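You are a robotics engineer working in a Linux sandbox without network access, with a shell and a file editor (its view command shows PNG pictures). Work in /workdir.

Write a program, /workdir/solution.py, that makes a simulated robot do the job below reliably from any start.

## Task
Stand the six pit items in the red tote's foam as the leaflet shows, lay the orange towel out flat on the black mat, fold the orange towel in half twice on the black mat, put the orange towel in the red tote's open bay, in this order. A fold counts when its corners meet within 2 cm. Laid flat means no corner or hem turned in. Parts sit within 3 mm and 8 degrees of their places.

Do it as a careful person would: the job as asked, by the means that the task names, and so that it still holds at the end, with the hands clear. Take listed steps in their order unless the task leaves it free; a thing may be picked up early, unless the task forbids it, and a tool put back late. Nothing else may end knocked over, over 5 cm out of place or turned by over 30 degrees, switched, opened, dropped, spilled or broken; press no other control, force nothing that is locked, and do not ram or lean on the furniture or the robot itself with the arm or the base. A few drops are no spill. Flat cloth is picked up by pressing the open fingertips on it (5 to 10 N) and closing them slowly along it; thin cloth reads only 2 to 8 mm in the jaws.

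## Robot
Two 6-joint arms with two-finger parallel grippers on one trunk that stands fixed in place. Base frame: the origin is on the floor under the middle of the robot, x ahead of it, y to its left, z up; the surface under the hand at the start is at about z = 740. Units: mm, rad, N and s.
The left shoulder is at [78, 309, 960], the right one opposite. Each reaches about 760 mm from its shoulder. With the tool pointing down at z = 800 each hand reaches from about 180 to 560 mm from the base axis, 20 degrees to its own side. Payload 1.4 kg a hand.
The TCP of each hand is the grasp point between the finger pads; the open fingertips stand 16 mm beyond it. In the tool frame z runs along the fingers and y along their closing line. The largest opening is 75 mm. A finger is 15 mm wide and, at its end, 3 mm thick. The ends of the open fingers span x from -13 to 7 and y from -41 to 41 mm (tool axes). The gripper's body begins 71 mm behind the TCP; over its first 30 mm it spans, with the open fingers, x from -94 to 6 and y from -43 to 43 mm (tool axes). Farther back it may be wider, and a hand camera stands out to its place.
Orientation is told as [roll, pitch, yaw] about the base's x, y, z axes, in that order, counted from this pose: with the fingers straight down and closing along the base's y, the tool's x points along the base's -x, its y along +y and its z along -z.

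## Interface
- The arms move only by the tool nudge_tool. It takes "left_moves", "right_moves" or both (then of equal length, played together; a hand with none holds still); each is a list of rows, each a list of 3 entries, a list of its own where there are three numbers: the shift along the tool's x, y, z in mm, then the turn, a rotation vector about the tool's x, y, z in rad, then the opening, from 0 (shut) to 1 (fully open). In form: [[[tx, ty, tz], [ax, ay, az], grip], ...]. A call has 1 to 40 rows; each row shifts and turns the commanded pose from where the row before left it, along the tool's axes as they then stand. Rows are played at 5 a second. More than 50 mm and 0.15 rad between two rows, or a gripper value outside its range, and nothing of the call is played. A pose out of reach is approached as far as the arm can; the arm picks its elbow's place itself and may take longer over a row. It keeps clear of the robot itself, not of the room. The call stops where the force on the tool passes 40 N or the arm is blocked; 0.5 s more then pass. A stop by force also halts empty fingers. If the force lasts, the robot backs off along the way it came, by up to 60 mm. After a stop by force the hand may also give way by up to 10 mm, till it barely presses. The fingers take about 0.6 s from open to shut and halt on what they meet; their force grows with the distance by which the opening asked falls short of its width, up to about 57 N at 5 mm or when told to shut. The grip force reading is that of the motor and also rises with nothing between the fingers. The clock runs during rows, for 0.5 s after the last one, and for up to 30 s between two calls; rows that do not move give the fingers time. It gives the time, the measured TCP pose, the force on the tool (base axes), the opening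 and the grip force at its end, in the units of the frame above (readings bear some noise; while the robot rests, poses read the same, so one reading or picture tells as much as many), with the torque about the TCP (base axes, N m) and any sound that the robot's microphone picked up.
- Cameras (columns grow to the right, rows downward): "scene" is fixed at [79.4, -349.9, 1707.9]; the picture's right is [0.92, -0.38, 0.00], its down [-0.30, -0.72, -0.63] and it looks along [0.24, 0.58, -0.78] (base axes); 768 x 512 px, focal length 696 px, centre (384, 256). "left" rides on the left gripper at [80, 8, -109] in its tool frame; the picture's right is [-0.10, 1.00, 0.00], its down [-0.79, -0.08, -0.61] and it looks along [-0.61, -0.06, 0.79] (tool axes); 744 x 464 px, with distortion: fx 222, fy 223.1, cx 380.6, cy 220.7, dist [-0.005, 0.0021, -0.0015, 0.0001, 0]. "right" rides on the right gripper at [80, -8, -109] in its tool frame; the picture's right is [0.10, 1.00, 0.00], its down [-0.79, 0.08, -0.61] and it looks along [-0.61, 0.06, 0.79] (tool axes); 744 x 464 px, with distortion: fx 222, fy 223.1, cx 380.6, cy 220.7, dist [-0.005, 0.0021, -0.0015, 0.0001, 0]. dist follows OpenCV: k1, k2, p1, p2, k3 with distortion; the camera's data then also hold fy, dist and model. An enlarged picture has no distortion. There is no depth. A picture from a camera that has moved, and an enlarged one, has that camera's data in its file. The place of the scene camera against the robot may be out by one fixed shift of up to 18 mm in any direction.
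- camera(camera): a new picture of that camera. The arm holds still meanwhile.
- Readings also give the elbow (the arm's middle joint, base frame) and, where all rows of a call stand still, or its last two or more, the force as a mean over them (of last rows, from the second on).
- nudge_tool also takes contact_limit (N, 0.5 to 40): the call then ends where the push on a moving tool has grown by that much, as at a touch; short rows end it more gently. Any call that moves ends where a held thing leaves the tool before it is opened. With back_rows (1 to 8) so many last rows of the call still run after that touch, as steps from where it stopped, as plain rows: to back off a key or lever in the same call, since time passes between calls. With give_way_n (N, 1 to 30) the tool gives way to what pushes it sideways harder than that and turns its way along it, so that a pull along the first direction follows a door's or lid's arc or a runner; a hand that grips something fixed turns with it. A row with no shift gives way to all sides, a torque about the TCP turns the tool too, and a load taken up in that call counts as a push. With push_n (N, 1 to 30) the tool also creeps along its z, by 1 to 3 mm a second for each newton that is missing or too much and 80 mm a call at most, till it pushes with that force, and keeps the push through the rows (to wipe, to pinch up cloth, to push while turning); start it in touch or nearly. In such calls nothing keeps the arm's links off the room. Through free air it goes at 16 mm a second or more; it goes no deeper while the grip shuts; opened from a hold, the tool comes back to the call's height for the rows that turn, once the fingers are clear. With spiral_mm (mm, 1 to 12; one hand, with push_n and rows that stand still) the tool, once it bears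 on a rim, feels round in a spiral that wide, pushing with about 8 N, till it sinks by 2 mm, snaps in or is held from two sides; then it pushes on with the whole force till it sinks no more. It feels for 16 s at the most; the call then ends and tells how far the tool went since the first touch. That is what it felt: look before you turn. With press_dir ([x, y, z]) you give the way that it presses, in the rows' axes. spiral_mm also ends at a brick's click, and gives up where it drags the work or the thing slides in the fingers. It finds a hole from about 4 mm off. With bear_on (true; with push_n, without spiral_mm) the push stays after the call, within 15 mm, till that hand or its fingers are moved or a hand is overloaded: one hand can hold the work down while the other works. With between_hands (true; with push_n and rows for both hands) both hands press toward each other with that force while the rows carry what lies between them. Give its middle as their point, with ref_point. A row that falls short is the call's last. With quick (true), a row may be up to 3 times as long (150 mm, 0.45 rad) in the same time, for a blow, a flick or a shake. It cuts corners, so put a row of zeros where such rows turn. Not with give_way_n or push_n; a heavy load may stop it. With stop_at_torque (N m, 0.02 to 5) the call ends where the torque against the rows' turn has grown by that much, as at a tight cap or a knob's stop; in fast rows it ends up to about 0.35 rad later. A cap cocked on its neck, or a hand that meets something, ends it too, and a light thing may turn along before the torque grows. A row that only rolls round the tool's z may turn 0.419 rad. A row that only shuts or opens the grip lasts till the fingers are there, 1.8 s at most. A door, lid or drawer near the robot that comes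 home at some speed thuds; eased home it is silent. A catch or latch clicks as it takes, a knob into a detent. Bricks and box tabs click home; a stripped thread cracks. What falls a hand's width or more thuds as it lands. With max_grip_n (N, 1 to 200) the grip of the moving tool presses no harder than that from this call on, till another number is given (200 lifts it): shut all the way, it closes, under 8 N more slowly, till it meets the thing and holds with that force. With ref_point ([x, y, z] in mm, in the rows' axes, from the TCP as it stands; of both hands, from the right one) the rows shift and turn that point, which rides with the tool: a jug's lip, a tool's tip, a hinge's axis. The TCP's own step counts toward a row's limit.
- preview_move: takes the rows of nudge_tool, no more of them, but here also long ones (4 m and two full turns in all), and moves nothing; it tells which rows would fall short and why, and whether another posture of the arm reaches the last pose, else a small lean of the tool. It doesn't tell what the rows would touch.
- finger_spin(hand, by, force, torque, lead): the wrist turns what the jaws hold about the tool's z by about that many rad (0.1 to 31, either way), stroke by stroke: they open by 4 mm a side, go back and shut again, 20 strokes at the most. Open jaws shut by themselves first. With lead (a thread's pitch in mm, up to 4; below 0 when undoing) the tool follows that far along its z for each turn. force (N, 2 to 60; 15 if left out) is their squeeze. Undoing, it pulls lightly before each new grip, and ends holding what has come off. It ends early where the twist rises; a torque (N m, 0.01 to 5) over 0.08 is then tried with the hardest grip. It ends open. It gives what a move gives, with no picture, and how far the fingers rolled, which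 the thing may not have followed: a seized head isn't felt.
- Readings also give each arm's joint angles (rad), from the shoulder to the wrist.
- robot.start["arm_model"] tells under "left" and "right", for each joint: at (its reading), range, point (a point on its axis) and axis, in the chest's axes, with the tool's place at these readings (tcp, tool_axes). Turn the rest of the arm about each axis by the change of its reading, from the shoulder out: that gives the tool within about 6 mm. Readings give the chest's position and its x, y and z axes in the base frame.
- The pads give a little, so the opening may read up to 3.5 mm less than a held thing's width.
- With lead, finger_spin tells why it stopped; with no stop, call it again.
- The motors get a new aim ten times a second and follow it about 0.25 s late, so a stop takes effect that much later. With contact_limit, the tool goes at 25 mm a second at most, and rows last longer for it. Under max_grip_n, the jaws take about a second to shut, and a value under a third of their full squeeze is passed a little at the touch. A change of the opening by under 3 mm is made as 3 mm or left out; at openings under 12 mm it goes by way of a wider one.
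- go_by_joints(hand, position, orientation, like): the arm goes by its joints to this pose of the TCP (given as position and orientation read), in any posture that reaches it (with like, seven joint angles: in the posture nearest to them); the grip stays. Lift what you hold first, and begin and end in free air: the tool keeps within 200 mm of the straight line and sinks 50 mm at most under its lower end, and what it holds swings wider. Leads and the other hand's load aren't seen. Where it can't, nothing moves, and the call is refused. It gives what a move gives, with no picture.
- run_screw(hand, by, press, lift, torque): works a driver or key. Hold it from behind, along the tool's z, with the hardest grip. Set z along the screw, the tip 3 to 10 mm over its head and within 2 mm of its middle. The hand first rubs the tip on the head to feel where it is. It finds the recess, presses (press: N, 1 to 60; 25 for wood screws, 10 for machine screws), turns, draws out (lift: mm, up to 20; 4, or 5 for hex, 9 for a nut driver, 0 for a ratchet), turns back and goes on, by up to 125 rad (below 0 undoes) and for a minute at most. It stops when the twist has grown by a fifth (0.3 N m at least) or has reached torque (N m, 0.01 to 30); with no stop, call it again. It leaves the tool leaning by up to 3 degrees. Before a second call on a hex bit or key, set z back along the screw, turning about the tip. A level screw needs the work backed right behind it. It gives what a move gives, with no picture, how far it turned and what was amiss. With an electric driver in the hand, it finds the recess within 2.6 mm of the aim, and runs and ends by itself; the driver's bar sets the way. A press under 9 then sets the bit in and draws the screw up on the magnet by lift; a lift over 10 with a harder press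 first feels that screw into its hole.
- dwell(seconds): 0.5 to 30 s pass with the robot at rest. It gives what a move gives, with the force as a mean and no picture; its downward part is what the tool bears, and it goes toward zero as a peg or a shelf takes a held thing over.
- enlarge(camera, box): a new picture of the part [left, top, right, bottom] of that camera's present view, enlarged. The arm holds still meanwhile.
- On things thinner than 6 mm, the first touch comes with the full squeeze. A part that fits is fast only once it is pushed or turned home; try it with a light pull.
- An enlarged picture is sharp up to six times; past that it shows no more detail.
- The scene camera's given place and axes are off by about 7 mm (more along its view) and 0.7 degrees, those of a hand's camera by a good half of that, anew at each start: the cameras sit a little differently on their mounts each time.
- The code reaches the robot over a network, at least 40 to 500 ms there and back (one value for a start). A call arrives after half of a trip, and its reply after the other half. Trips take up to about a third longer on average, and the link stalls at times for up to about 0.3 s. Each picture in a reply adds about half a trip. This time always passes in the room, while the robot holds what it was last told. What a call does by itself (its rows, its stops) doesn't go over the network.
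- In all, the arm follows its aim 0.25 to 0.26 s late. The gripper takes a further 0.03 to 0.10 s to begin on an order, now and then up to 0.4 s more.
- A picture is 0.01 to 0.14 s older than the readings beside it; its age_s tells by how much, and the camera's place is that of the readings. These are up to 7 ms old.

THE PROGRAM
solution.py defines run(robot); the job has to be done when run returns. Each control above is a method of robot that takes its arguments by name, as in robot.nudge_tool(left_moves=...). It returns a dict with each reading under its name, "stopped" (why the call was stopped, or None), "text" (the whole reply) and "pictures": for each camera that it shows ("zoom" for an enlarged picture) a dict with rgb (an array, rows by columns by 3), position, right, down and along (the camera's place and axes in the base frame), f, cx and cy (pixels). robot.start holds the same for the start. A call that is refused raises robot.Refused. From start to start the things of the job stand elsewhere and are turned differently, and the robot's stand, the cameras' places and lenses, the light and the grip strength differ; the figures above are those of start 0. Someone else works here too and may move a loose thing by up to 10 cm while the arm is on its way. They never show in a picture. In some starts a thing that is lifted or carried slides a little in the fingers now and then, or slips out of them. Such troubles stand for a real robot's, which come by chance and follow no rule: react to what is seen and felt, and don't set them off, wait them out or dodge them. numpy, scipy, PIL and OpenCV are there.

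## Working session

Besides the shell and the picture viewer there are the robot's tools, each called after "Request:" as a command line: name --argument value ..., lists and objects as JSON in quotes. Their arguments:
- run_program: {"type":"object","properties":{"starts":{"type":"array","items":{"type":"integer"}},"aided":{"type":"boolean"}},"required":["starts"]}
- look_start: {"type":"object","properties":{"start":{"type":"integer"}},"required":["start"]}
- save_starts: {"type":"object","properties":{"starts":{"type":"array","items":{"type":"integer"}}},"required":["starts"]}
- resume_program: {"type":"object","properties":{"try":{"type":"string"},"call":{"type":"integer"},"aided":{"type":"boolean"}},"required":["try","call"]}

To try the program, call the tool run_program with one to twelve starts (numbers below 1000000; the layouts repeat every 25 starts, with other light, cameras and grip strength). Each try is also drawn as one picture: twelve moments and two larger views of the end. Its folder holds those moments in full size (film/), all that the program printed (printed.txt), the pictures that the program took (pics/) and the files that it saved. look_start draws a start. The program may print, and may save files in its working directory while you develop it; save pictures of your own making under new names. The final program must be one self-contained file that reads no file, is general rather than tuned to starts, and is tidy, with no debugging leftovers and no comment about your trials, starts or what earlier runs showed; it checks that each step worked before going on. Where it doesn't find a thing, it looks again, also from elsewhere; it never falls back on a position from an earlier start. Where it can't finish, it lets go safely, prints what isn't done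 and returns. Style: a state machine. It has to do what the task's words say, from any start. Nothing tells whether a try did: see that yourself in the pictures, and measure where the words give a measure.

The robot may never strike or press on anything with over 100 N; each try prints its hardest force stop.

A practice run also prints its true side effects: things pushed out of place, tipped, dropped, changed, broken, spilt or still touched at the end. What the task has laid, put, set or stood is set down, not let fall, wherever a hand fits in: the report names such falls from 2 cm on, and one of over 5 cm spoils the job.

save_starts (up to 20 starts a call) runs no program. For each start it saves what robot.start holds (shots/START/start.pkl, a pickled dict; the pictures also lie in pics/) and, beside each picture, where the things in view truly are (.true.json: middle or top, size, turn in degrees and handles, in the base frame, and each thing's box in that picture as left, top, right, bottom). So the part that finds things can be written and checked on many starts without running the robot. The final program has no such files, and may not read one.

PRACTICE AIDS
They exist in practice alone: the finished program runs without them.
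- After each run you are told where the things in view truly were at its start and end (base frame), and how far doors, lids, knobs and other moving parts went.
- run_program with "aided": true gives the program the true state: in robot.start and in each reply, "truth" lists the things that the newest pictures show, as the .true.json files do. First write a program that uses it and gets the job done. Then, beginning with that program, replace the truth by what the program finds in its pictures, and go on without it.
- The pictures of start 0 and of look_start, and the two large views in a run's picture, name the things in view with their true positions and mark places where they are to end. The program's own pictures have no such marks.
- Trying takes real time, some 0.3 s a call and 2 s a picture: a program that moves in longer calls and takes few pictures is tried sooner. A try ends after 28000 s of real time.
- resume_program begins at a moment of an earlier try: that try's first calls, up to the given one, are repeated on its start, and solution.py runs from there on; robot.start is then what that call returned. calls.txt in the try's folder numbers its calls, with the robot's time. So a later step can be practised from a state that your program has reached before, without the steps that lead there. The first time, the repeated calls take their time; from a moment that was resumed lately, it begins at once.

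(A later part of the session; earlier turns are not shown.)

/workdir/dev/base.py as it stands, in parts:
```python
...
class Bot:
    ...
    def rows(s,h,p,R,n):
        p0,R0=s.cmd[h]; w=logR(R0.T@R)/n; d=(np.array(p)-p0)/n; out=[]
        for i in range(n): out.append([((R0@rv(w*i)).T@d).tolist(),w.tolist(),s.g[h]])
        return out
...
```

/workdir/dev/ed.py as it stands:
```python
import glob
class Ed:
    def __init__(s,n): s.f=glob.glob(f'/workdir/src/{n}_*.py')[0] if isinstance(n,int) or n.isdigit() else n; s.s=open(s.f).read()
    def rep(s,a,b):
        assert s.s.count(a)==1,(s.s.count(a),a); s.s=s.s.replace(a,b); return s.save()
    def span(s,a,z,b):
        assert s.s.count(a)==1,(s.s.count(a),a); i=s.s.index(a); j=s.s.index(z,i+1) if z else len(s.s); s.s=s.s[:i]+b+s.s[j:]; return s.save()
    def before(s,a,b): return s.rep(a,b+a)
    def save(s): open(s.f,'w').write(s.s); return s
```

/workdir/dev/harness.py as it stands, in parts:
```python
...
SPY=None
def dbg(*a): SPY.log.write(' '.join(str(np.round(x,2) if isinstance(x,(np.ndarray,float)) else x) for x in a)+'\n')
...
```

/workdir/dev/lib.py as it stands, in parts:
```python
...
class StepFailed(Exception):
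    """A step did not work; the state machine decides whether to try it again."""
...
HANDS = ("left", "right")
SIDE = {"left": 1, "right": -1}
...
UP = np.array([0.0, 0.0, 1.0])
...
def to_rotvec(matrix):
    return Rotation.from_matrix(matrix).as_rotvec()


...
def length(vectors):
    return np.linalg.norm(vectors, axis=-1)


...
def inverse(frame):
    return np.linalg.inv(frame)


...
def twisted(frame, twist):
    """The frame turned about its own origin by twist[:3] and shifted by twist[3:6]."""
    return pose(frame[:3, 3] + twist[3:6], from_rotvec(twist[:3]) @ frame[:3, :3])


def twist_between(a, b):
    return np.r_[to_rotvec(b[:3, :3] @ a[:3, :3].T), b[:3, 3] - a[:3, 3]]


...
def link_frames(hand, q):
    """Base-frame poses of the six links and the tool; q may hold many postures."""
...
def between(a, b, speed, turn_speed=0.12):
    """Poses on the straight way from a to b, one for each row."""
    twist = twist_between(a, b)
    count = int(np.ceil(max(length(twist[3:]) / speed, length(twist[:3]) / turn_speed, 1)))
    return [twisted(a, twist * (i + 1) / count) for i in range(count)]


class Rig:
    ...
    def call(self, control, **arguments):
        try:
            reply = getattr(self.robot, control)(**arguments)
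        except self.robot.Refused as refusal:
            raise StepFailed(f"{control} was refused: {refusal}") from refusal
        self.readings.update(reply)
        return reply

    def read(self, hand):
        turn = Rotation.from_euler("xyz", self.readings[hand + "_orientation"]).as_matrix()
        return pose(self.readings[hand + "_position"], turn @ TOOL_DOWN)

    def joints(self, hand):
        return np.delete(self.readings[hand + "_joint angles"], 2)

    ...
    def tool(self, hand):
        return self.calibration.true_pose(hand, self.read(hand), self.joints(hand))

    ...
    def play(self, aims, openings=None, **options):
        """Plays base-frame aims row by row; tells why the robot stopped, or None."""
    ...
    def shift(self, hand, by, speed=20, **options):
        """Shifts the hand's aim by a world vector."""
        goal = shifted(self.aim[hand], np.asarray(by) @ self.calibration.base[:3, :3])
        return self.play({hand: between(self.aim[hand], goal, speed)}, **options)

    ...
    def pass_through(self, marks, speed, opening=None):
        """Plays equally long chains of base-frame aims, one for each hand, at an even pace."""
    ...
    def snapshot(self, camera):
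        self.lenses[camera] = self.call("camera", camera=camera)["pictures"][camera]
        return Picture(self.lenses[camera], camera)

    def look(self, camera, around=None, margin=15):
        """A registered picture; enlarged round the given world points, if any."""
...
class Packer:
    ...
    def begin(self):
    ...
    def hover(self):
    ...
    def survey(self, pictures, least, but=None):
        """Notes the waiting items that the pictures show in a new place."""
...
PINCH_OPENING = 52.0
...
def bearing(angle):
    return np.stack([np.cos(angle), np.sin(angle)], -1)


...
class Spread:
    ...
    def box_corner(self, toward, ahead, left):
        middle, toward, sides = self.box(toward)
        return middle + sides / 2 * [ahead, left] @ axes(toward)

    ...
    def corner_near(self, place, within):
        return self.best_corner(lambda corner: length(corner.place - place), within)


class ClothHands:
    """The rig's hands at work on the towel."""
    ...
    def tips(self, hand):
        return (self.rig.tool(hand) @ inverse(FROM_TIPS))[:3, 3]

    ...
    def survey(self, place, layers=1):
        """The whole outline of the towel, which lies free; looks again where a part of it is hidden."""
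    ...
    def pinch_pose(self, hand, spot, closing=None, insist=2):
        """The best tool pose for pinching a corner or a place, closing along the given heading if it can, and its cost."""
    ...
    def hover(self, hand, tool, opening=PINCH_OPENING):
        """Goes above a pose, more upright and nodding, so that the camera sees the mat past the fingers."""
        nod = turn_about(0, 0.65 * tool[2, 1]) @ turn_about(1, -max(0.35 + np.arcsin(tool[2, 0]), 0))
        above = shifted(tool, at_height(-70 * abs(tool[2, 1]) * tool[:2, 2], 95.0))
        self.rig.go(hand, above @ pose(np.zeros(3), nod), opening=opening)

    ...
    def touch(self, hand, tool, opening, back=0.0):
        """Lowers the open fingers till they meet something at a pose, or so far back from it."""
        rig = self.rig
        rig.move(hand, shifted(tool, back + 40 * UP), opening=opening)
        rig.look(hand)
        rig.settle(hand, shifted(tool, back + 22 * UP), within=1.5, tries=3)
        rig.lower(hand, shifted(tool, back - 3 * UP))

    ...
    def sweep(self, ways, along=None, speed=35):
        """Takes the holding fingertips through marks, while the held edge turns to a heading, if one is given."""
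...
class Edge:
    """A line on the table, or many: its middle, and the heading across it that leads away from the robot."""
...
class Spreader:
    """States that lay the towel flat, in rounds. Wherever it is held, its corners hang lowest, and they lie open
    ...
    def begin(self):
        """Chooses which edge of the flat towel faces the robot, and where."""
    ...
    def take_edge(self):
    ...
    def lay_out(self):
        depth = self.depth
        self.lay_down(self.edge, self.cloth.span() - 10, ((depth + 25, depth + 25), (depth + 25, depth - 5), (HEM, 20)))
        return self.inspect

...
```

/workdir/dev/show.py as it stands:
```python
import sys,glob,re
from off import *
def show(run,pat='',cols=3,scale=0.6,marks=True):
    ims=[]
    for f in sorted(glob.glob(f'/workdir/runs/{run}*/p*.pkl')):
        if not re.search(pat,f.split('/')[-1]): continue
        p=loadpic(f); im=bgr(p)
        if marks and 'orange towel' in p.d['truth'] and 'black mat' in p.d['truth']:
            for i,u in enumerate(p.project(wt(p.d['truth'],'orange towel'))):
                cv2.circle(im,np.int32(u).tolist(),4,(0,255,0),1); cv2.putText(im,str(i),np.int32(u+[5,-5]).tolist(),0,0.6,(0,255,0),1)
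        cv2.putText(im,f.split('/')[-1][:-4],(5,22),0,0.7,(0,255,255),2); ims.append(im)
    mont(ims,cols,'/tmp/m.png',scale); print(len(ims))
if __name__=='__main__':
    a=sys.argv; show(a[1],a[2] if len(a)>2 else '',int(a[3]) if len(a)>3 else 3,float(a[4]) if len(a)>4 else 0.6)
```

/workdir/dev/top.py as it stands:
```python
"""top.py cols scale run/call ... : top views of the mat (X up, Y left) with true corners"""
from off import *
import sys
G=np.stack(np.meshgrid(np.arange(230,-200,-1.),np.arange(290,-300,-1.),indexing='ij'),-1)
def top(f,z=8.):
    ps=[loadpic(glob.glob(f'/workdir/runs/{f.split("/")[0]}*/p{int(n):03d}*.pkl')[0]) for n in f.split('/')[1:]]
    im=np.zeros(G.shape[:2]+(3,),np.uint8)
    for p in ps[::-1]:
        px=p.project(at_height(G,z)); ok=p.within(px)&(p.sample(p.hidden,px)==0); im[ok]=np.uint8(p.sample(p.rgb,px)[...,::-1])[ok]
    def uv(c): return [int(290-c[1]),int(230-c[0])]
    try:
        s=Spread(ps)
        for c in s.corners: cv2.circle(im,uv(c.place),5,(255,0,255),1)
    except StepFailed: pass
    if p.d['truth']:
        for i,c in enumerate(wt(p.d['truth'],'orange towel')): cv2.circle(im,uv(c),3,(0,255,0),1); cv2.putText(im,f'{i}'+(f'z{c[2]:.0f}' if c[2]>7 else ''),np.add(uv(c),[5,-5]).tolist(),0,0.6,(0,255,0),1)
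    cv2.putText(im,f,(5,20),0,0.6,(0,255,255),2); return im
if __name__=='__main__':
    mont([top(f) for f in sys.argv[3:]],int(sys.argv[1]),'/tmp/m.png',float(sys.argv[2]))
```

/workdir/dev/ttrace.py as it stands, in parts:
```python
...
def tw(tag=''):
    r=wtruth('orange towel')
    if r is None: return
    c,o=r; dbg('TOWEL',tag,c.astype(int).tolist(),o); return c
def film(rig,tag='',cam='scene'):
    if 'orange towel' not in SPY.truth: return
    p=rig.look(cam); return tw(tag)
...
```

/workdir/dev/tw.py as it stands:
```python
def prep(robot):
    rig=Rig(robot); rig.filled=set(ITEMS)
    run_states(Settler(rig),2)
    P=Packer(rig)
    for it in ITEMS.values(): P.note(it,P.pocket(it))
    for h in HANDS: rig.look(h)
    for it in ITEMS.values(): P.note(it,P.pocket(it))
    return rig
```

View /tmp/m.png

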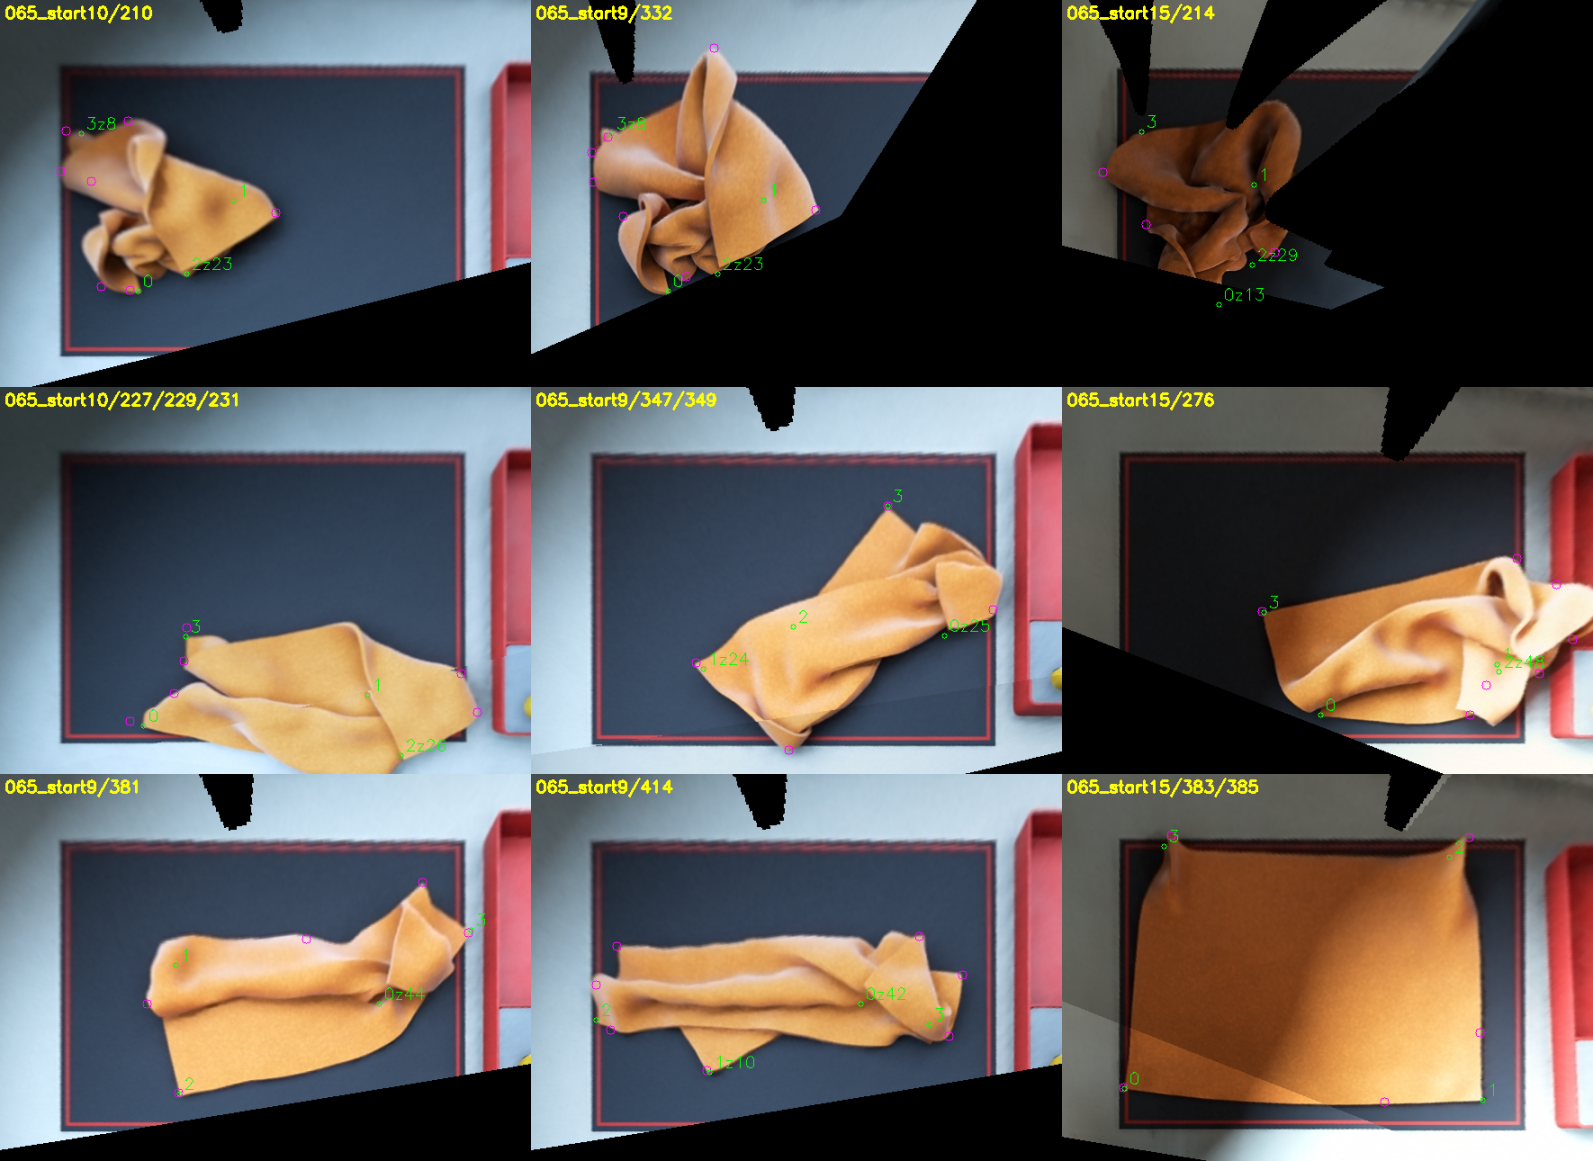

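```bash
cd /workdir/dev; ls ../runs/065_start10/p[234]*pkl | sed 's/.*\///;s/.pkl//' | tail -n +25| tr '\n' ' '; python3 show.py 065_start9 'p(360|392|372|405|43._right|46._right|50._right|57._right|61._right)' 3 0.75
```

```text
p268_left p270_left p279_scene p284_left p286_left p289_right p293_left p295_left p298_right p302_left p304_left p307_right p311_left p313_left p316_right p320_left p322_left p325_right p327_right p336_left p338_left p340_left p352_scene p357_scene p362_left p365_right p367_right p374_left p376_left p384_scene p389_left p392_right p394_right p403_left p405_left p413_scene p418_left p421_right p426_left p429_right p434_left p437_right p441_left p444_right p449_left 7
```

View /tmp/m.png

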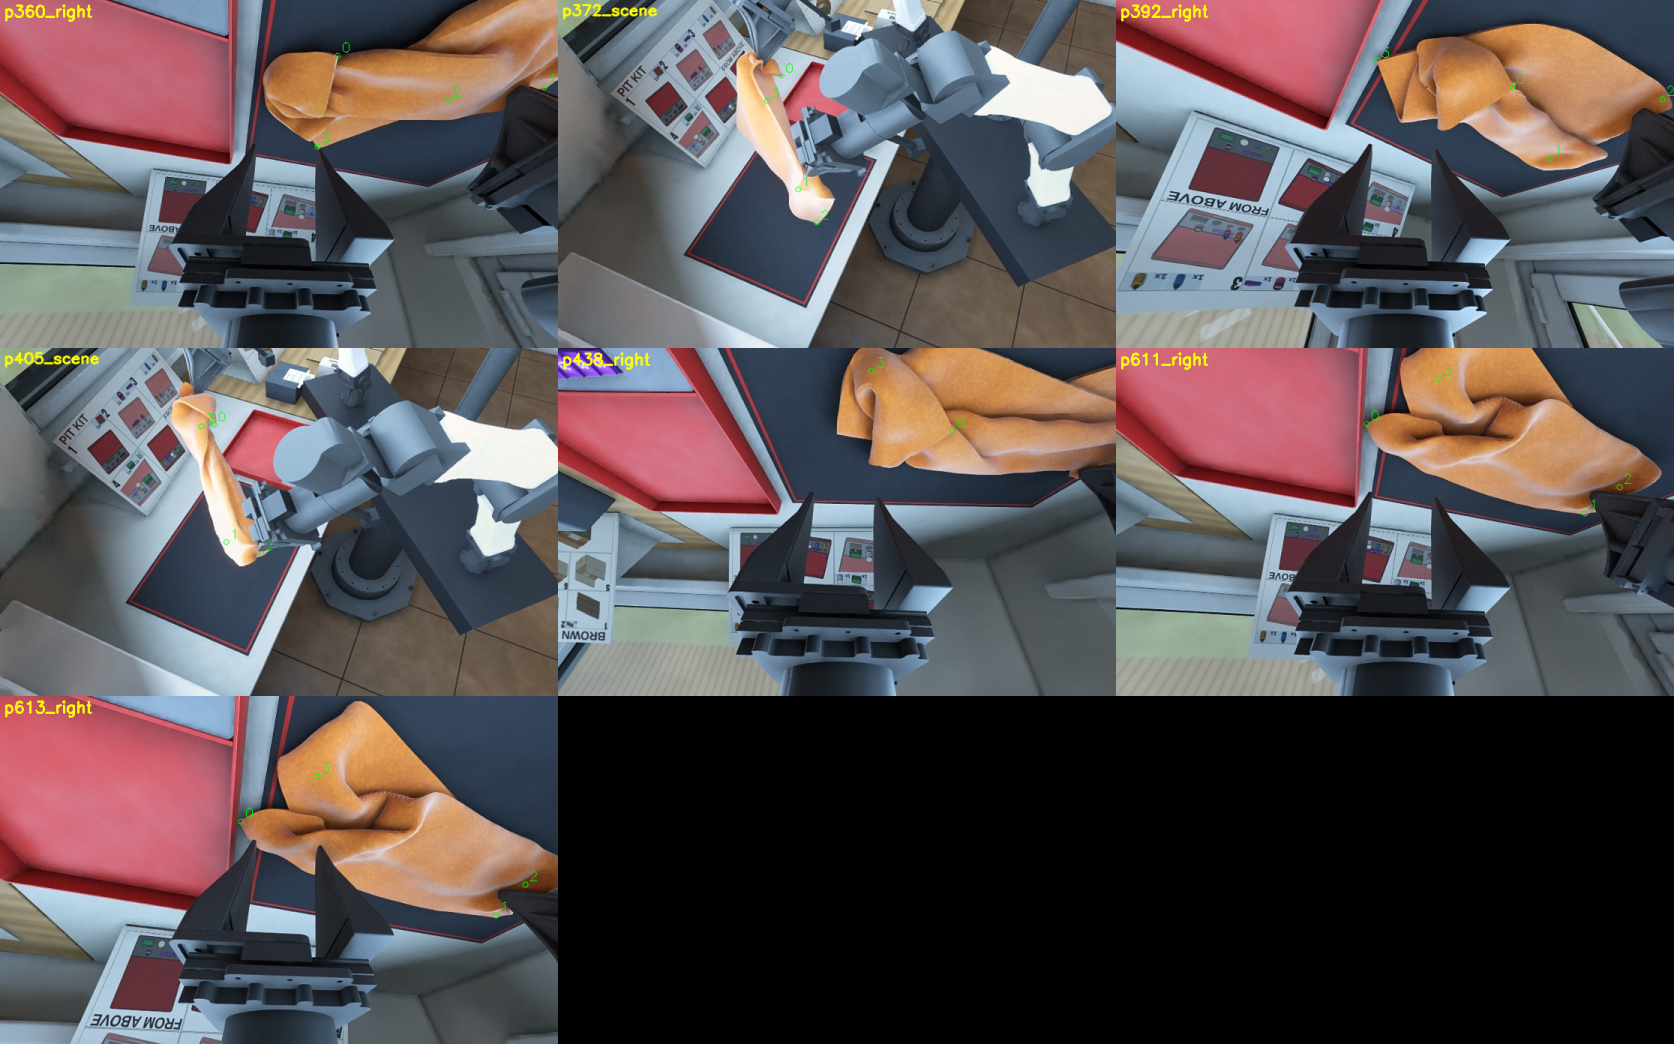

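```bash
cd /workdir/dev
./T 028_start2 | grep "STATE\|TOWEL \[" | tail -12; head -5 ../runs/028_start2/calls.txt; ./L 065_start10 200 | awk '/\[27[2-7]\]|\[35[3-5]\]|\[38[0-2]\]|\[4(09|10|11)\]/'; cat fx.py
```

```text
TOWEL [[139,180,3],[102,-211,3],[-120,-181,3],[-136,197,7]] 0.97
TOWEL [[139,180,3],[102,-211,3],[-120,-181,3],[-136,197,7]] 0.97
STATE take_edge call 105 real 588
TOWEL [[139,180,3],[102,-211,3],[-120,-181,3],[-136,197,7]] 0.97
TOWEL [[146,171,3],[112,-190,3],[-125,-193,3],[-131,197,9]] 0.97
STATE draw_out call 124 real 691
STATE inspect call 129 real 729
STATE recover call 130 real 730
STATE inspect call 130 real 730
TOWEL [[110,166,5],[108,-191,3],[-165,-193,3],[-156,206,3]] 0.99
TOWEL [[110,166,5],[108,-191,3],[-165,-193,3],[-156,206,3]] 0.99
TOWEL [[110,166,5],[108,-191,3],[-165,-193,3],[-156,206,3]] 0.99
1 0.4 s camera
2 1.2 s camera
3 1.9 s camera
4 6.8 s enlarge
5 7.7 s enlarge
  [272]  lx2 p[243.9, 521.1, 781.6] F[-0.3, -0.2, -0.1] w51.6 g0.0  t=402.8 real=3.4  
  [273]  lx2 p[243.9, 520.8, 780.6] F[-0.6, 0.2, 0.8] w51.6 g0.0  t=403.9 real=3.3  
  [274]  lx5 p[243.2, 520.3, 763.8] F[-0.8, -0.4, 6.9] w51.6 g0.1 contact_limit=12 t=405.6 real=5.8  
  [275]  lx13 p[241.3, 517.2, 764.2] F[-0.2, -1.4, 11.1] w7.3 g27.2 push_n=8   t=414.4 real=43.6  
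  [276]  lx3 p[240.4, 515.0, 794.2] F[0.2, -0.6, -2.3] w7.0 g26.0  t=415.7 real=6.3  
  [277]  lx13 p[331.6, 508.8, 1137.9] F[2.4, 1.9, 2.8] w7.0 g26.2 rx13 p[339.0, 295.9, 1086.3] F[-1.7, -2.1, 0.5] w4.6 g9.8  t=418.7 real=11.3  ['right hand out of reach, approached as far as the arm 
  [353]  lx9 p[201.7, 492.4, 1100.6] F[-0.7, -0.9, 1.3] w3.5 g57.9 rx9 p[208.8, 224.3, 1107.7] F[-0.8, 2.3, -0.8] w7.3 g33.4  t=566.2 real=5.7  
  [354] dwell seconds=1.0 t=567.8 real=3.6  
  [355]  lx26 p[388.1, 534.2, 790.5] F[1.6, -1.7, 1.0] w3.5 g57.5 rx26 p[382.1, 260.1, 819.8] F[0.5, 3.7, 0.4] w7.3 g33.3  t=573.8 real=13.6  
  [380]  lx13 p[391.4, 540.6, 763.1] F[-1.8, -1.4, 11.3] w5.9 g21.2 push_n=8   t=628.1 real=21.4  
  [381]  lx3 p[386.0, 537.2, 773.5] F[-2.1, -2.2, -0.3] w4.9 g57.9  t=629.3 real=2.8  
  [382]  lx13 p[342.1, 516.3, 1165.4] F[-1.0, -1.1, -4.0] w4.9 g58.2 rx13 p[357.5, 295.6, 1115.2] F[2.1, 3.7, 0.1] w6.2 g17.7  t=632.5 real=8.2  ['right hand out of reach, approached as far as the arm
  [409]  lx13 p[370.1, 575.9, 769.1] F[0.4, 0.0, 11.0] w11.1 g53.5 push_n=8   t=691.6 real=15.3  
  [410]  lx3 p[365.5, 571.6, 780.5] F[1.4, 0.5, -2.2] w10.3 g48.8  t=692.9 real=3.8  
  [411]  lx13 p[353.9, 529.1, 1008.9] F[-1.0, -0.5, -1.9] w10.0 g47.1 rx13 p[353.1, 324.6, 973.2] F[-2.4, -3.2, 1.5] w10.0 g54.0  t=695.1 real=6.3  ['right hand out of reach, approached as far as the 
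ORDER=[]
def stack(rig,tag):
    rig.snapshot('scene'); c=wtruth('orange towel')[0]
    if not ORDER: ORDER[:]=np.argsort(c[:,2])
    c=c[ORDER]; dbg('  STACK',tag,'along',c[1:,1]-c[0,1],'side',c[1:,0]-c[0,0],'z',c[:,2],'at',c[0,:2],'call',SPY.n); return c
def stepwise(split=True):
    _wrapc(ClothHands,'touch',lambda s,r,h,*a:stack(s.rig,f'touched {s.tips(h).round()}'))
    _wrapc(Rig,'shift',lambda s,r,h,*a,**k:(stack(s,f'shifted {ClothHands(s).tips(h).round()}'),))
    _wrapc(ClothHands,'slip_off',lambda s,r,h,*a:stack(s.rig,'released'),before=lambda s,h,*a:s.rig.look(h[0]))
    f=ClothHands.steer
    def steer(s,ways,speed=15):
        stack(s.rig,'before steer')
        for i in range(0,len(list(ways.values())[0]),split):
            r=f(s,{h:w[i:i+split] for h,w in ways.items()},speed); stack(s.rig,'')
        return r
    ClothHands.steer=steer
def package(robot,place,evened):
    F=Folder(prep(robot)); F.folds,F.evened,F.place=2,evened,np.array(place,float); F.begin=F.check_folds; return F
def strip(robot,place,order=(3,0,1,2)):
    ORDER[:]=order
    F=Folder(prep(robot)); F.folds,F.place=1,np.array(place,float); F.begin=F.check_folds; return F
def stop_at(name): setattr(Folder,name,lambda s,*a:None)
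_n=Spread.is_neat
Spread.is_neat=lambda s,f:_n(s,f) or True
def drapes(robot,trials):
    F=Folder(prep(robot)); C=F.cloth; rig=F.rig; F.begin()(); F.spreader.spread.box=lambda t:(np.array([-21.,3]),-0.022,0); F.take_middle(); dbg('line',F.line); L=Edge(np.array([70,-10.]),0.)
    C.steer({h:F.drape_way(h,L)[1:3] for h in HANDS},12)
    for t,path,*span in trials:
        s=span[0] if span else 340; ts=np.broadcast_to(t,len(path))
        C.steer({h:[(L.mark(h,s,0,165),0,ts[0])] for h in HANDS},25)
        C.steer({h:[(L.mark(h,s,*p),0,u) for p,u in zip(path,ts)] for h in HANDS},12); rig.snapshot('scene'); gap(f'{t} {path} {s}')
```

```bash
cd /workdir/dev; grep -h "out of reach\|keeps clear\|robot itself" ../runs/06*/log.txt ../runs/02*/log.txt | sed 's/F\[[^]]*\]//g;s/ [wg][0-9.]* / /g' | cut -c1-420 | head -14; grep "\[355\]" ../runs/065_start10/log.txt; ./T 028_start2 | grep "STATE\|TOWEL \[" | head -30; wc -l ../runs/028_start2/calls.txt
```

```text
  [277] nudge_tool lx13 p[331.6, 508.8, 1137.9]  g26.2 rx13 p[339.0, 295.9, 1086.3]  g9.8  t=418.7 real=11.3  ['right hand out of reach, approached as far as the arm can: row 11 (row 11: the arm is stretched; short by 24.0 mm and 0.052 rad)']
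  [382] nudge_tool lx13 p[342.1, 516.3, 1165.4]  g58.2 rx13 p[357.5, 295.6, 1115.2]  g17.7  t=632.5 real=8.2  ['right hand out of reach, approached as far as the arm can: row 12 (row 12: the arm is stretched; short by 12.0 mm and 0.035 rad)']
  [411] nudge_tool lx13 p[353.9, 529.1, 1008.9]  g47.1 rx13 p[353.1, 324.6, 973.2]  g54.0  t=695.1 real=6.3  ['right hand out of reach, approached as far as the arm can: row 7 (row 7: the arm is stretched; short by 21.0 mm and 0.017 rad)']
  [423] nudge_tool rx4 p[327.4, 278.3, 827.5]  g0.2  t=720.2 real=0.7  ['right hand out of reach, approached as far as the arm can: row 3 (row 3: the arm is stretched; short by 10.0 mm and 0.0 rad)']
  [446] nudge_tool rx3 p[331.0, 295.5, 850.1]  g0.0  t=774.2 real=0.7  ['right hand out of reach, approached as far as the arm can: row 3 (row 3: the arm is stretched; short by 7.0 mm and 0.0 rad)']
  [69] nudge_tool rx8 p[461.5, -58.8, 847.9]  g0.1  t=104.7 real=1.1  ['right hand out of reach, approached as far as the arm can: row 7 (row 7: joint 4 at its end (1 is at the shoulder); short by 12.0 mm and 0.0 rad)']
  [425] nudge_tool lx2 p[695.7, 145.4, 770.2]  g0.4  t=667.9 real=2.0  ['left hand out of reach, approached as far as the arm can: row 1 (row 1: the arm is stretched; short by 0.0 mm and 0.052 rad)']
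  [449] nudge_tool lx15 p[544.5, 169.6, 1149.2]  g13.3 rx15 p[529.3, -84.9, 1151.0]  g57.5  t=718.2 real=8.9  ["left hand out of reach, approached as far as the arm can: row 14 (row 14: the arm can't take that pose from this posture; short by 9.0 mm and 0.017 rad)"]
  [526] nudge_tool lx3 p[531.4, 167.2, 1154.2]  g26.4 rx3 p[521.8, -84.9, 1164.6]  g21.6  t=883.0 real=3.4  ["left hand out of reach, approached as far as the arm can: row 1 (row 1: the arm can't take that pose from this posture; short by 12.0 mm and 0.07 rad)"]
  [559] nudge_tool lx14 p[557.7, 150.8, 1110.9]  g57.3 rx14 p[513.4, -95.2, 1123.3]  g54.6  t=970.9 real=9.3  ["left hand out of reach, approached as far as the arm can: row 12 (row 12: the arm can't take that pose from this posture; short by 10.0 mm and 0.017 rad)"]
  [619] nudge_tool lx14 p[537.8, 159.5, 1141.7]  g28.2 rx14 p[522.2, -90.5, 1168.4]  g57.1  t=1096.1 real=13.8  ["left hand out of reach, approached as far as the arm can: row 13 (row 13: the arm can't take that pose from this posture; short by 17.0 mm and 0.017 rad)"]
  [22] nudge_tool rx13 p[296.1, 32.6, 933.4]  g0.1  t=494.0 real=10.2  ["right hand out of reach, approached as far as the arm can: row 12 (row 12: the arm would meet the robot's body; short by 19.0 mm and 0.07 rad)", 'stops so far: 1, the hardest at 40 N']
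  [40] nudge_tool lx8 p[416.8, 215.7, 1044.2]  g52.0 rx8 p[413.4, 47.3, 1101.7]  g51.0  t=526.1 real=6.6  ['right hand out of reach, approached as far as the arm can: row 3 (row 3: joint 4 at its end (1 is at the shoulder); short by 17.0 mm and 0.105 rad)', 'stops so far: 1, the hardest at 40 N']
  [38] nudge_tool lx11 p[215.3, 272.9, 905.3]  g40.7  t=553.8 real=2.0  ["left hand out of reach, approached as far as the arm can: row 6 (row 6: the arm would meet the robot's body; short by 13.0 mm and 0.087 rad)"]
  [355] nudge_tool lx26 p[388.1, 534.2, 790.5] F[1.6, -1.7, 1.0] w3.5 g57.5 rx26 p[382.1, 260.1, 819.8] F[0.5, 3.7, 0.4] w7.3 g33.3  t=573.8 real=13.6  
STATE begin call 0 real 0
STATE look_at_fingers call 3 real 9
STATE begin call 7 real 18
STATE inspect call 7 real 18
TOWEL [[-62,150,3],[42,38,3],[-39,90,27],[116,207,4]] 0.22
STATE take_edge call 10 real 24
TOWEL [[-62,150,3],[42,38,3],[-39,90,27],[116,207,4]] 0.22
TOWEL [[-62,148,3],[58,52,2],[-31,82,30],[123,209,3]] 0.22
STATE draw_out call 33 real 162
STATE inspect call 38 real 215
TOWEL [[-54,135,3],[74,-211,7],[65,-122,16],[160,103,7]] 0.58
TOWEL [[-54,135,3],[74,-211,7],[65,-122,16],[160,103,7]] 0.58
STATE take_edge call 43 real 228
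TOWEL [[-54,135,3],[74,-211,7],[65,-122,16],[160,103,7]] 0.58
TOWEL [[-57,130,3],[66,-190,3],[68,-123,26],[160,103,7]] 0.57
STATE draw_out call 63 real 331
STATE inspect call 68 real 377
TOWEL [[68,194,9],[77,-184,9],[-47,-177,3],[-74,211,6]] 0.74
TOWEL [[68,194,9],[77,-184,9],[-47,-177,3],[-74,211,6]] 0.74
STATE take_edge call 73 real 388
TOWEL [[68,194,9],[77,-184,9],[-47,-177,3],[-74,211,6]] 0.74
TOWEL [[64,193,9],[73,-188,10],[-51,-162,2],[-81,199,6]] 0.73
TOWEL [[64,193,9],[73,-188,10],[-51,-162,2],[-81,199,6]] 0.73
STATE lay_out call 95 real 529
STATE inspect call 100 real 575
TOWEL [[139,180,3],[102,-211,3],[-120,-181,3],[-136,197,7]] 0.97
TOWEL [[139,180,3],[102,-211,3],[-120,-181,3],[-136,197,7]] 0.97
STATE take_edge call 105 real 588
TOWEL [[139,180,3],[102,-211,3],[-120,-181,3],[-136,197,7]] 0.97
TOWEL [[146,171,3],[112,-190,3],[-125,-193,3],[-131,197,9]] 0.97
372 ../runs/028_start2/calls.txt
```

```bash
cd /workdir/dev; cat > e_.py <<'E'
from ed import Ed
e=Ed(45)
e.span('        """For each closing direction, the place nearest','\n\ndef carve','''        """For each closing direction, a place where one fingertip is well on the cloth and the other on its hem."""
        normals = bearing(self.inward + (np.pi - self.angle) / 2 * np.array([1, -1]))
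        deeper = bearing(closings) @ normals.T
        deeper *= np.where(deeper.sum(-1, keepdims=True) < 0, -1, 1)
        depths = 11 + np.maximum(11 * deeper, -PINCH_OPENING / 2 * deeper)
        return self.place + depths @ np.linalg.inv(normals).T + max(self.blunt - 4, 0) * bearing(self.inward)
''')
E
python3 e_.py; cat > e14.py <<'E'
def probe(rig):
    h='left'; q0=rig.joints(h)
    for j,vals,base in ((2,np.arange(0.75,0.25,-0.03),[0,0.9,0.9,0.1,1.57,0]),(2,np.arange(0.75,0.25,-0.03),[0.5,1.0,0.9,0.9,1.57,0]),(5,np.arange(1.7,2.2,0.03),[0,0.3,1.5,0.5,1.57,0]),(5,-np.arange(1.7,2.2,0.03),[0,0.3,1.5,0.5,1.57,0]),(3,np.arange(1.2,1.7,0.03),[0,0.3,1.3,0.5,1.57,0])):
        q=np.tile(np.array(base,float),(len(vals)+1,1)); q[1:,j]=vals; at=rig.aim[h]; rows=[]
        for T in link_frames(h,q)[6]:
            s=inverse(at)@T; at=T; rows.append([s[:3,3].tolist(),to_rotvec(s[:3,:3]).tolist(),0.])
        r=rig.robot.r.preview_move(left_moves=rows); dbg('PROBE',j,vals[0],vals[1]-vals[0],r['text'][:420].replace('\n',' '))
def slide(C,h,at,steps,push=6,op=75):
    rig=C.rig; tool=C.pinch_pose(h,np.array(at,float),np.pi/2)[0]
    C.hover(h,tool,op); rig.look(h); C.touch(h,tool,op); film(rig,'touched')
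    for dx,dy,a in steps:
        g=twisted(rig.aim[h],np.r_[0,0,np.radians(a),np.array([dx,dy,0])@rig.calibration.base[:3,:3]])
        rig.play({h:[rig.aim[h]]+between(rig.aim[h],g,8,0.05)},push_n=push,press_dir=(-rig.tool(h)[2,:3]).tolist())
        film(rig,f'slid {dx} {dy} {a} tips {C.tips(h).round()}')
    rig.shift(h,60*UP)
@harness
def run(robot):
    rig=prep(robot); probe(rig); S=Spreader(rig,None); S.begin(); C=S.cloth
    slide(C,'left',(-25,0),[(0,-50,0),(40,0,0),(0,0,20),(0,0,-20),(-30,45,0)])
    s=C.survey(np.zeros(2)); S.spread=s
    S.pair={h:s.corner_near(s.box_corner(0.,-1,SIDE[h]),60) for h in HANDS}
    S.take_edge(); S.lay_out(); C.survey(np.zeros(2))
E
python3 build.py tw.py ttrace.py e14.py
```

```text
(no output)
```

Request:
resume_program --try "028_start2" --call 372 --aided true

```text
start 2: the program ran to its end; ended at 919 s after 68 calls; force stops 0; side effects: none; picture: runs/066_start2/film.png
truly, at the start (base frame, mm): yellow oil bottle middle [331.0, 49.0, 781.0], turned -98.0 degrees; blue cleaner bottle middle [533.0, 77.0, 778.0], turned 140.0 degrees; clear wheel tube middle [435.0, 94.0, 766.0], turned -50.0 degrees; green battery tin middle [536.0, 157.0, 759.0], turned -40.0 degrees; purple step gauge middle [372.0, 60.0, 756.0], turned -88.0 degrees; pink grease pot middle [284.0, -58.0, 759.0], turned 54.0 degrees; orange towel middle [460.0, 268.0, 768.0], its own corners [[373.0, 310.0, 745.0], [477.0, 198.0, 745.0], [396.0, 250.0, 769.0], [551.0, 367.0, 746.0]], 22% lying open; black mat top [435.0, 160.0, 742.0], turned -90.0 degrees; red tote's open bay top [471.0, -230.0, 744.0], turned -90.0 degrees; red tote middle [425.0, -230.0, 754.0], turned -90.0 degrees
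truly, at the end (base frame, mm): yellow oil bottle middle [303.0, -137.0, 793.0], turned -127.0 degrees; blue cleaner bottle middle [303.0, -187.0, 790.0], turned 108.0 degrees; clear wheel tube middle [302.0, -241.0, 778.0], turned -66.0 degrees; green battery tin middle [303.0, -307.0, 771.0], turned 90.0 degrees; purple step gauge middle [345.0, -194.0, 768.0], turned -90.0 degrees; pink grease pot middle [344.0, -288.0, 771.0], turned 54.0 degrees; orange towel middle [443.0, 157.0, 746.0], its own corners [[539.0, 350.0, 745.0], [572.0, -45.0, 745.0], [302.0, -29.0, 745.0], [312.0, 358.0, 745.0]], 92% lying open; black mat top [435.0, 160.0, 742.0], turned -90.0 degrees; red tote's open bay top [469.0, -229.0, 744.0], turned -90.0 degrees; black motor box middle [340.0, -470.0, 758.0], turned 7.0 degrees; yellow wheel box middle [348.0, -545.0, 755.0], turned -4.0 degrees; red tote middle [423.0, -229.0, 754.0], turned -90.0 degrees; shipping label middle [508.0, -505.0, 815.0], turned -90.0 degrees; white shell box middle [395.0, -630.0, 774.0], turned 0.0 degrees; label feeder middle [546.0, -505.0, 777.0], turned -90.0 degrees
real 263 s
```

```bash
cd /workdir/dev; ./T 066 460; ls ../runs/066*/p*pkl | tail -5
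```

```text
== /workdir/runs/066_start2/log.txt
STATE begin call 0 real 0
STATE look_at_fingers call 3 real 8
PROBE 2 0.75 -0.03 every row is in reach
PROBE 5 1.7 0.03 left hand would fall short: row 16,17,18 (row 16: joint 6 at its end (1 is at the shoulder); short by 2.0 mm and 0.052 rad; no clear posture reaches the last pose from here; it does with the tool turned by [-0.349,0.087,-0.384] rad about the base axes)
PROBE 5 -1.7 -0.03 left hand would fall short: row 16,17,18 (row 16: joint 6 at its end (1 is at the shoulder); short by 2.0 mm and 0.07 rad; no clear posture reaches the last pose from here; it does with the tool turned by [0.349,0.087,0.384] rad about the base axes)
PROBE 3 1.2 0.03 left hand would fall short: row 14,15,16,17,18 (row 14: joint 4 at its end (1 is at the shoulder); short by 4.0 mm and 0.017 rad; no clear posture reaches the last pose from here; it does with the tool turned by [0.175,-0.192,-0.035] rad about the base axes)
TOWEL touched [[110,166,5],[108,-191,3],[-165,-193,3],[-156,206,3]] 0.99
TOWEL slid 0 -50 0 tips [-24 -39 2] [[107,143,6],[108,-214,3],[-167,-214,3],[-153,180,3]] 0.95
TOWEL slid 40 0 0 tips [ -2 -46 2] [[116,162,6],[113,-230,3],[-162,-220,3],[-151,158,3]] 0.96
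TOWEL slid 0 0 20 tips [ 11 -48 1] [[115,162,6],[124,-228,3],[-133,-231,3],[-153,143,3]] 0.92
TOWEL slid 0 0 -20 tips [ 5 -46 2] [[116,163,6],[124,-228,3],[-134,-237,3],[-153,145,3]] 0.94
TOWEL slid -30 45 0 tips [ 1 -24 3] [[118,167,6],[122,-224,3],[-129,-234,3],[-154,147,3]] 0.92
 BOX 0.92 [ -9 -29] [387 289] (-128,-229 a86 b4) (-158,158 a90 b3) (118,170 a102 b1) (121,-216 a91 b0)
TOWEL [[118,171,6],[122,-213,3],[-125,-229,3],[-154,157,3]] 0.94
 corner [-158 158] true-seen [4,-1,3]
 corner [-128 -229] true-seen [3,0,3]
 PINCH right [-112 -206] closing 94.0 lean -0.0 width 4.0 tips [-119 -204 18]
 PINCH left [-145 124] closing 94.0 lean -0.0 width 4.2 tips [-147 115 32]
 SPAN 336.97
TOWEL stretched [[-5,189,211],[-25,-201,214],[-58,-165,402],[-47,163,407]] 0.19
TOWEL before release [[104,190,3],[137,-205,3],[-119,-160,25],[-120,164,26]] 0.86
 BOX 0.89 [ 6 -4] [399 269] (-133,-190 a85 b3) (-123,200 a84 b3) (123,195 a92 b3) (137,-206 a76 b4)
TOWEL [[104,190,3],[137,-205,3],[-133,-189,3],[-123,198,3]] 0.92
../runs/066_start2/p043_left.pkl
../runs/066_start2/p052_scene.pkl
../runs/066_start2/p056_scene.pkl
../runs/066_start2/p061_left.pkl
../runs/066_start2/p063_left.pkl
```

```bash
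cd /workdir/dev; ls ../runs/066*/p*pkl | sed 's/.*\///' | tr '\n' ' '; python3 top.py 2 1 066/23 066/61/63
```

```text
p003_left.pkl p003_right.pkl p003_scene.pkl p004_left.pkl p005_right.pkl p006_left.pkl p007_right.pkl p009_left.pkl p011_left.pkl p015_scene.pkl p017_scene.pkl p019_scene.pkl p021_scene.pkl p023_scene.pkl p025_scene.pkl p028_left.pkl p030_left.pkl p032_right.pkl p034_right.pkl p041_left.pkl p043_left.pkl p052_scene.pkl p056_scene.pkl p061_left.pkl p063_left.pkl 
```

View /tmp/m.png

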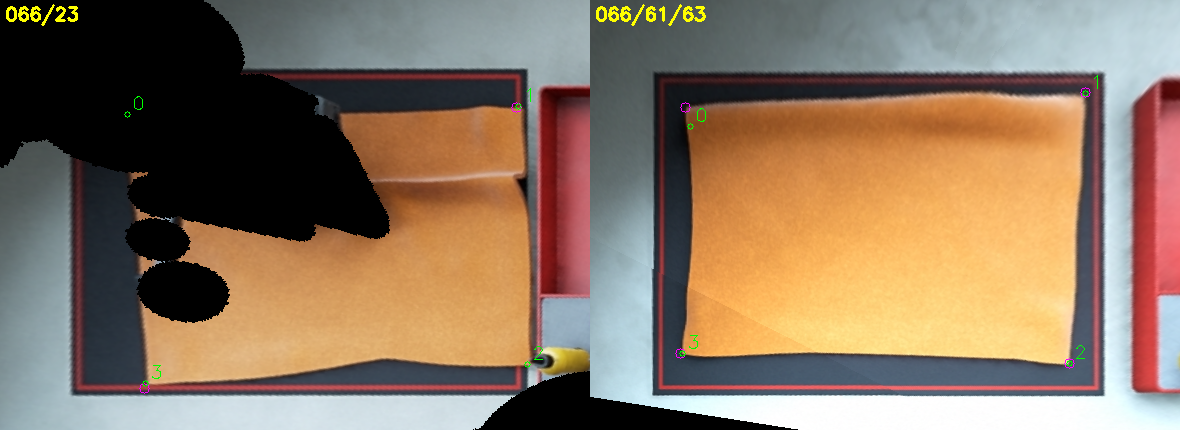

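```bash
cd /workdir/dev
cat > e_.py <<'E'
from ed import Ed
e=Ed(30)
e.span("    def pass_through(","    def rest_pose",'''    def pass_through(self, marks, speed, opening=None, slack=35):
        """Plays equally long chains of base-frame aims, one for each hand, at an even pace."""
        marks = {hand: [self.aim[hand], *way] for hand, way in marks.items()}
        steps = {hand: np.array([twist_between(a, b) for a, b in zip(way, way[1:])]) for hand, way in marks.items()}
        quick = bool(speed >= 50)
        pace = np.max([np.maximum(length(way[:, 3:]) / speed, length(way[:, :3]) / (0.4 if quick else 0.135))
                       for way in steps.values()], 0)
        time = np.r_[0, np.cumsum(pace + 1e-6)]
        rows = np.interp(np.linspace(0, time[-1], int(np.ceil(time[-1])) + 1)[1:-1], time, np.arange(len(time)))
        aims = {hand: [twisted(way[int(row)], steps[hand][int(row)] * (row % 1)) for row in rows] + way[-1:] * 2
                for hand, way in marks.items()}
        stopped = self.play(aims, None if opening is None else dict.fromkeys(marks, opening), quick=quick)
        for hand, way in marks.items():
            if stopped or length(self.read(hand)[:3, 3] - way[-1][:3, 3]) > slack:
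                raise StepFailed(f"the {hand} arm fell short ({stopped or 'out of reach'})")

''')
e=Ed(45)
e.rep("""JOINT_HIGH - 0.02))[6]
        rig.pass_through(aims, speed)""","""JOINT_HIGH - 0.02))[6]
        rig.pass_through(aims, speed, slack=80)""")
E
python3 e_.py; cat > e14.py <<'E'
def peek(rig,tag): rig.snapshot('scene'); C=ClothHands(rig); return tw(f'{tag} tips {C.tips("left").round()} {C.tips("right").round()}')
@harness
def run(robot):
    rig=prep(robot); S=Spreader(rig,None); S.begin(); C=S.cloth
    s=C.survey(np.zeros(2)); S.spread=s
    S.pair={h:s.corner_near(s.box_corner(0.,-1,SIDE[h]),60) for h in HANDS}
    S.take_edge(); span=C.span()-5; E=Edge(np.zeros(2),0.); dbg('call',SPY.n)
    for v,run,cl,far in ((48,100,25,110),(48,100,10,80),(75,150,25,70),(100,200,25,50)):
        H=270+cl
        C.sweep(E.marks(span,(far-run,H)),E.along,30); rig.call('dwell',seconds=1.5); peek(rig,'hang')
        C.sweep(E.marks(span,(far,H),(far-120,H-150)),E.along,v); peek(rig,f'landed {v} {run} {cl} {far}')
        C.sweep(E.marks(span,(-145,25)),E.along,25); peek(rig,'laid')
    for path in ([(-215,285),(-130,250),(-30,135),(-60,90),(-135,45)],):
        for p in path:
            C.sweep(E.marks(span,p),E.along,20); peek(rig,f'S {p}')
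            if p[1]<140: [rig.look(h) for h in HANDS]
E
python3 build.py tw.py ttrace.py e14.py; wc -l ../runs/066_start2/calls.txt
```

```text
440 ../runs/066_start2/calls.txt
```

Request:
resume_program --try "028_start2" --call 372 --aided true

```text
start 2: the program ran to its end; ended at 942 s after 81 calls; force stops 0; side effects: pit towel is still touched; picture: runs/067_start2/film.png
truly, at the start (base frame, mm): yellow oil bottle middle [331.0, 49.0, 781.0], turned -98.0 degrees; blue cleaner bottle middle [533.0, 77.0, 778.0], turned 140.0 degrees; clear wheel tube middle [435.0, 94.0, 766.0], turned -50.0 degrees; green battery tin middle [536.0, 157.0, 759.0], turned -40.0 degrees; purple step gauge middle [372.0, 60.0, 756.0], turned -88.0 degrees; pink grease pot middle [284.0, -58.0, 759.0], turned 54.0 degrees; orange towel middle [460.0, 268.0, 768.0], its own corners [[373.0, 310.0, 745.0], [477.0, 198.0, 745.0], [396.0, 250.0, 769.0], [551.0, 367.0, 746.0]], 22% lying open; black mat top [435.0, 160.0, 742.0], turned -90.0 degrees; red tote's open bay top [471.0, -230.0, 744.0], turned -90.0 degrees; red tote middle [425.0, -230.0, 754.0], turned -90.0 degrees
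truly, at the end (base frame, mm): yellow oil bottle middle [303.0, -137.0, 793.0], turned -127.0 degrees; blue cleaner bottle middle [303.0, -187.0, 790.0], turned 108.0 degrees; clear wheel tube middle [302.0, -241.0, 778.0], turned -66.0 degrees; green battery tin middle [303.0, -307.0, 771.0], turned 90.0 degrees; purple step gauge middle [345.0, -194.0, 768.0], turned -90.0 degrees; pink grease pot middle [344.0, -288.0, 771.0], turned 54.0 degrees; orange towel middle [376.0, 166.0, 761.0], its own corners [[379.0, 371.0, 745.0], [342.0, -26.0, 746.0], [292.0, 0.0, 792.0], [289.0, 325.0, 788.0]], 56% lying open; black mat top [435.0, 160.0, 742.0], turned -90.0 degrees; red tote's open bay top [469.0, -229.0, 744.0], turned -90.0 degrees; red tote middle [423.0, -229.0, 754.0], turned -90.0 degrees
real 408 s
```

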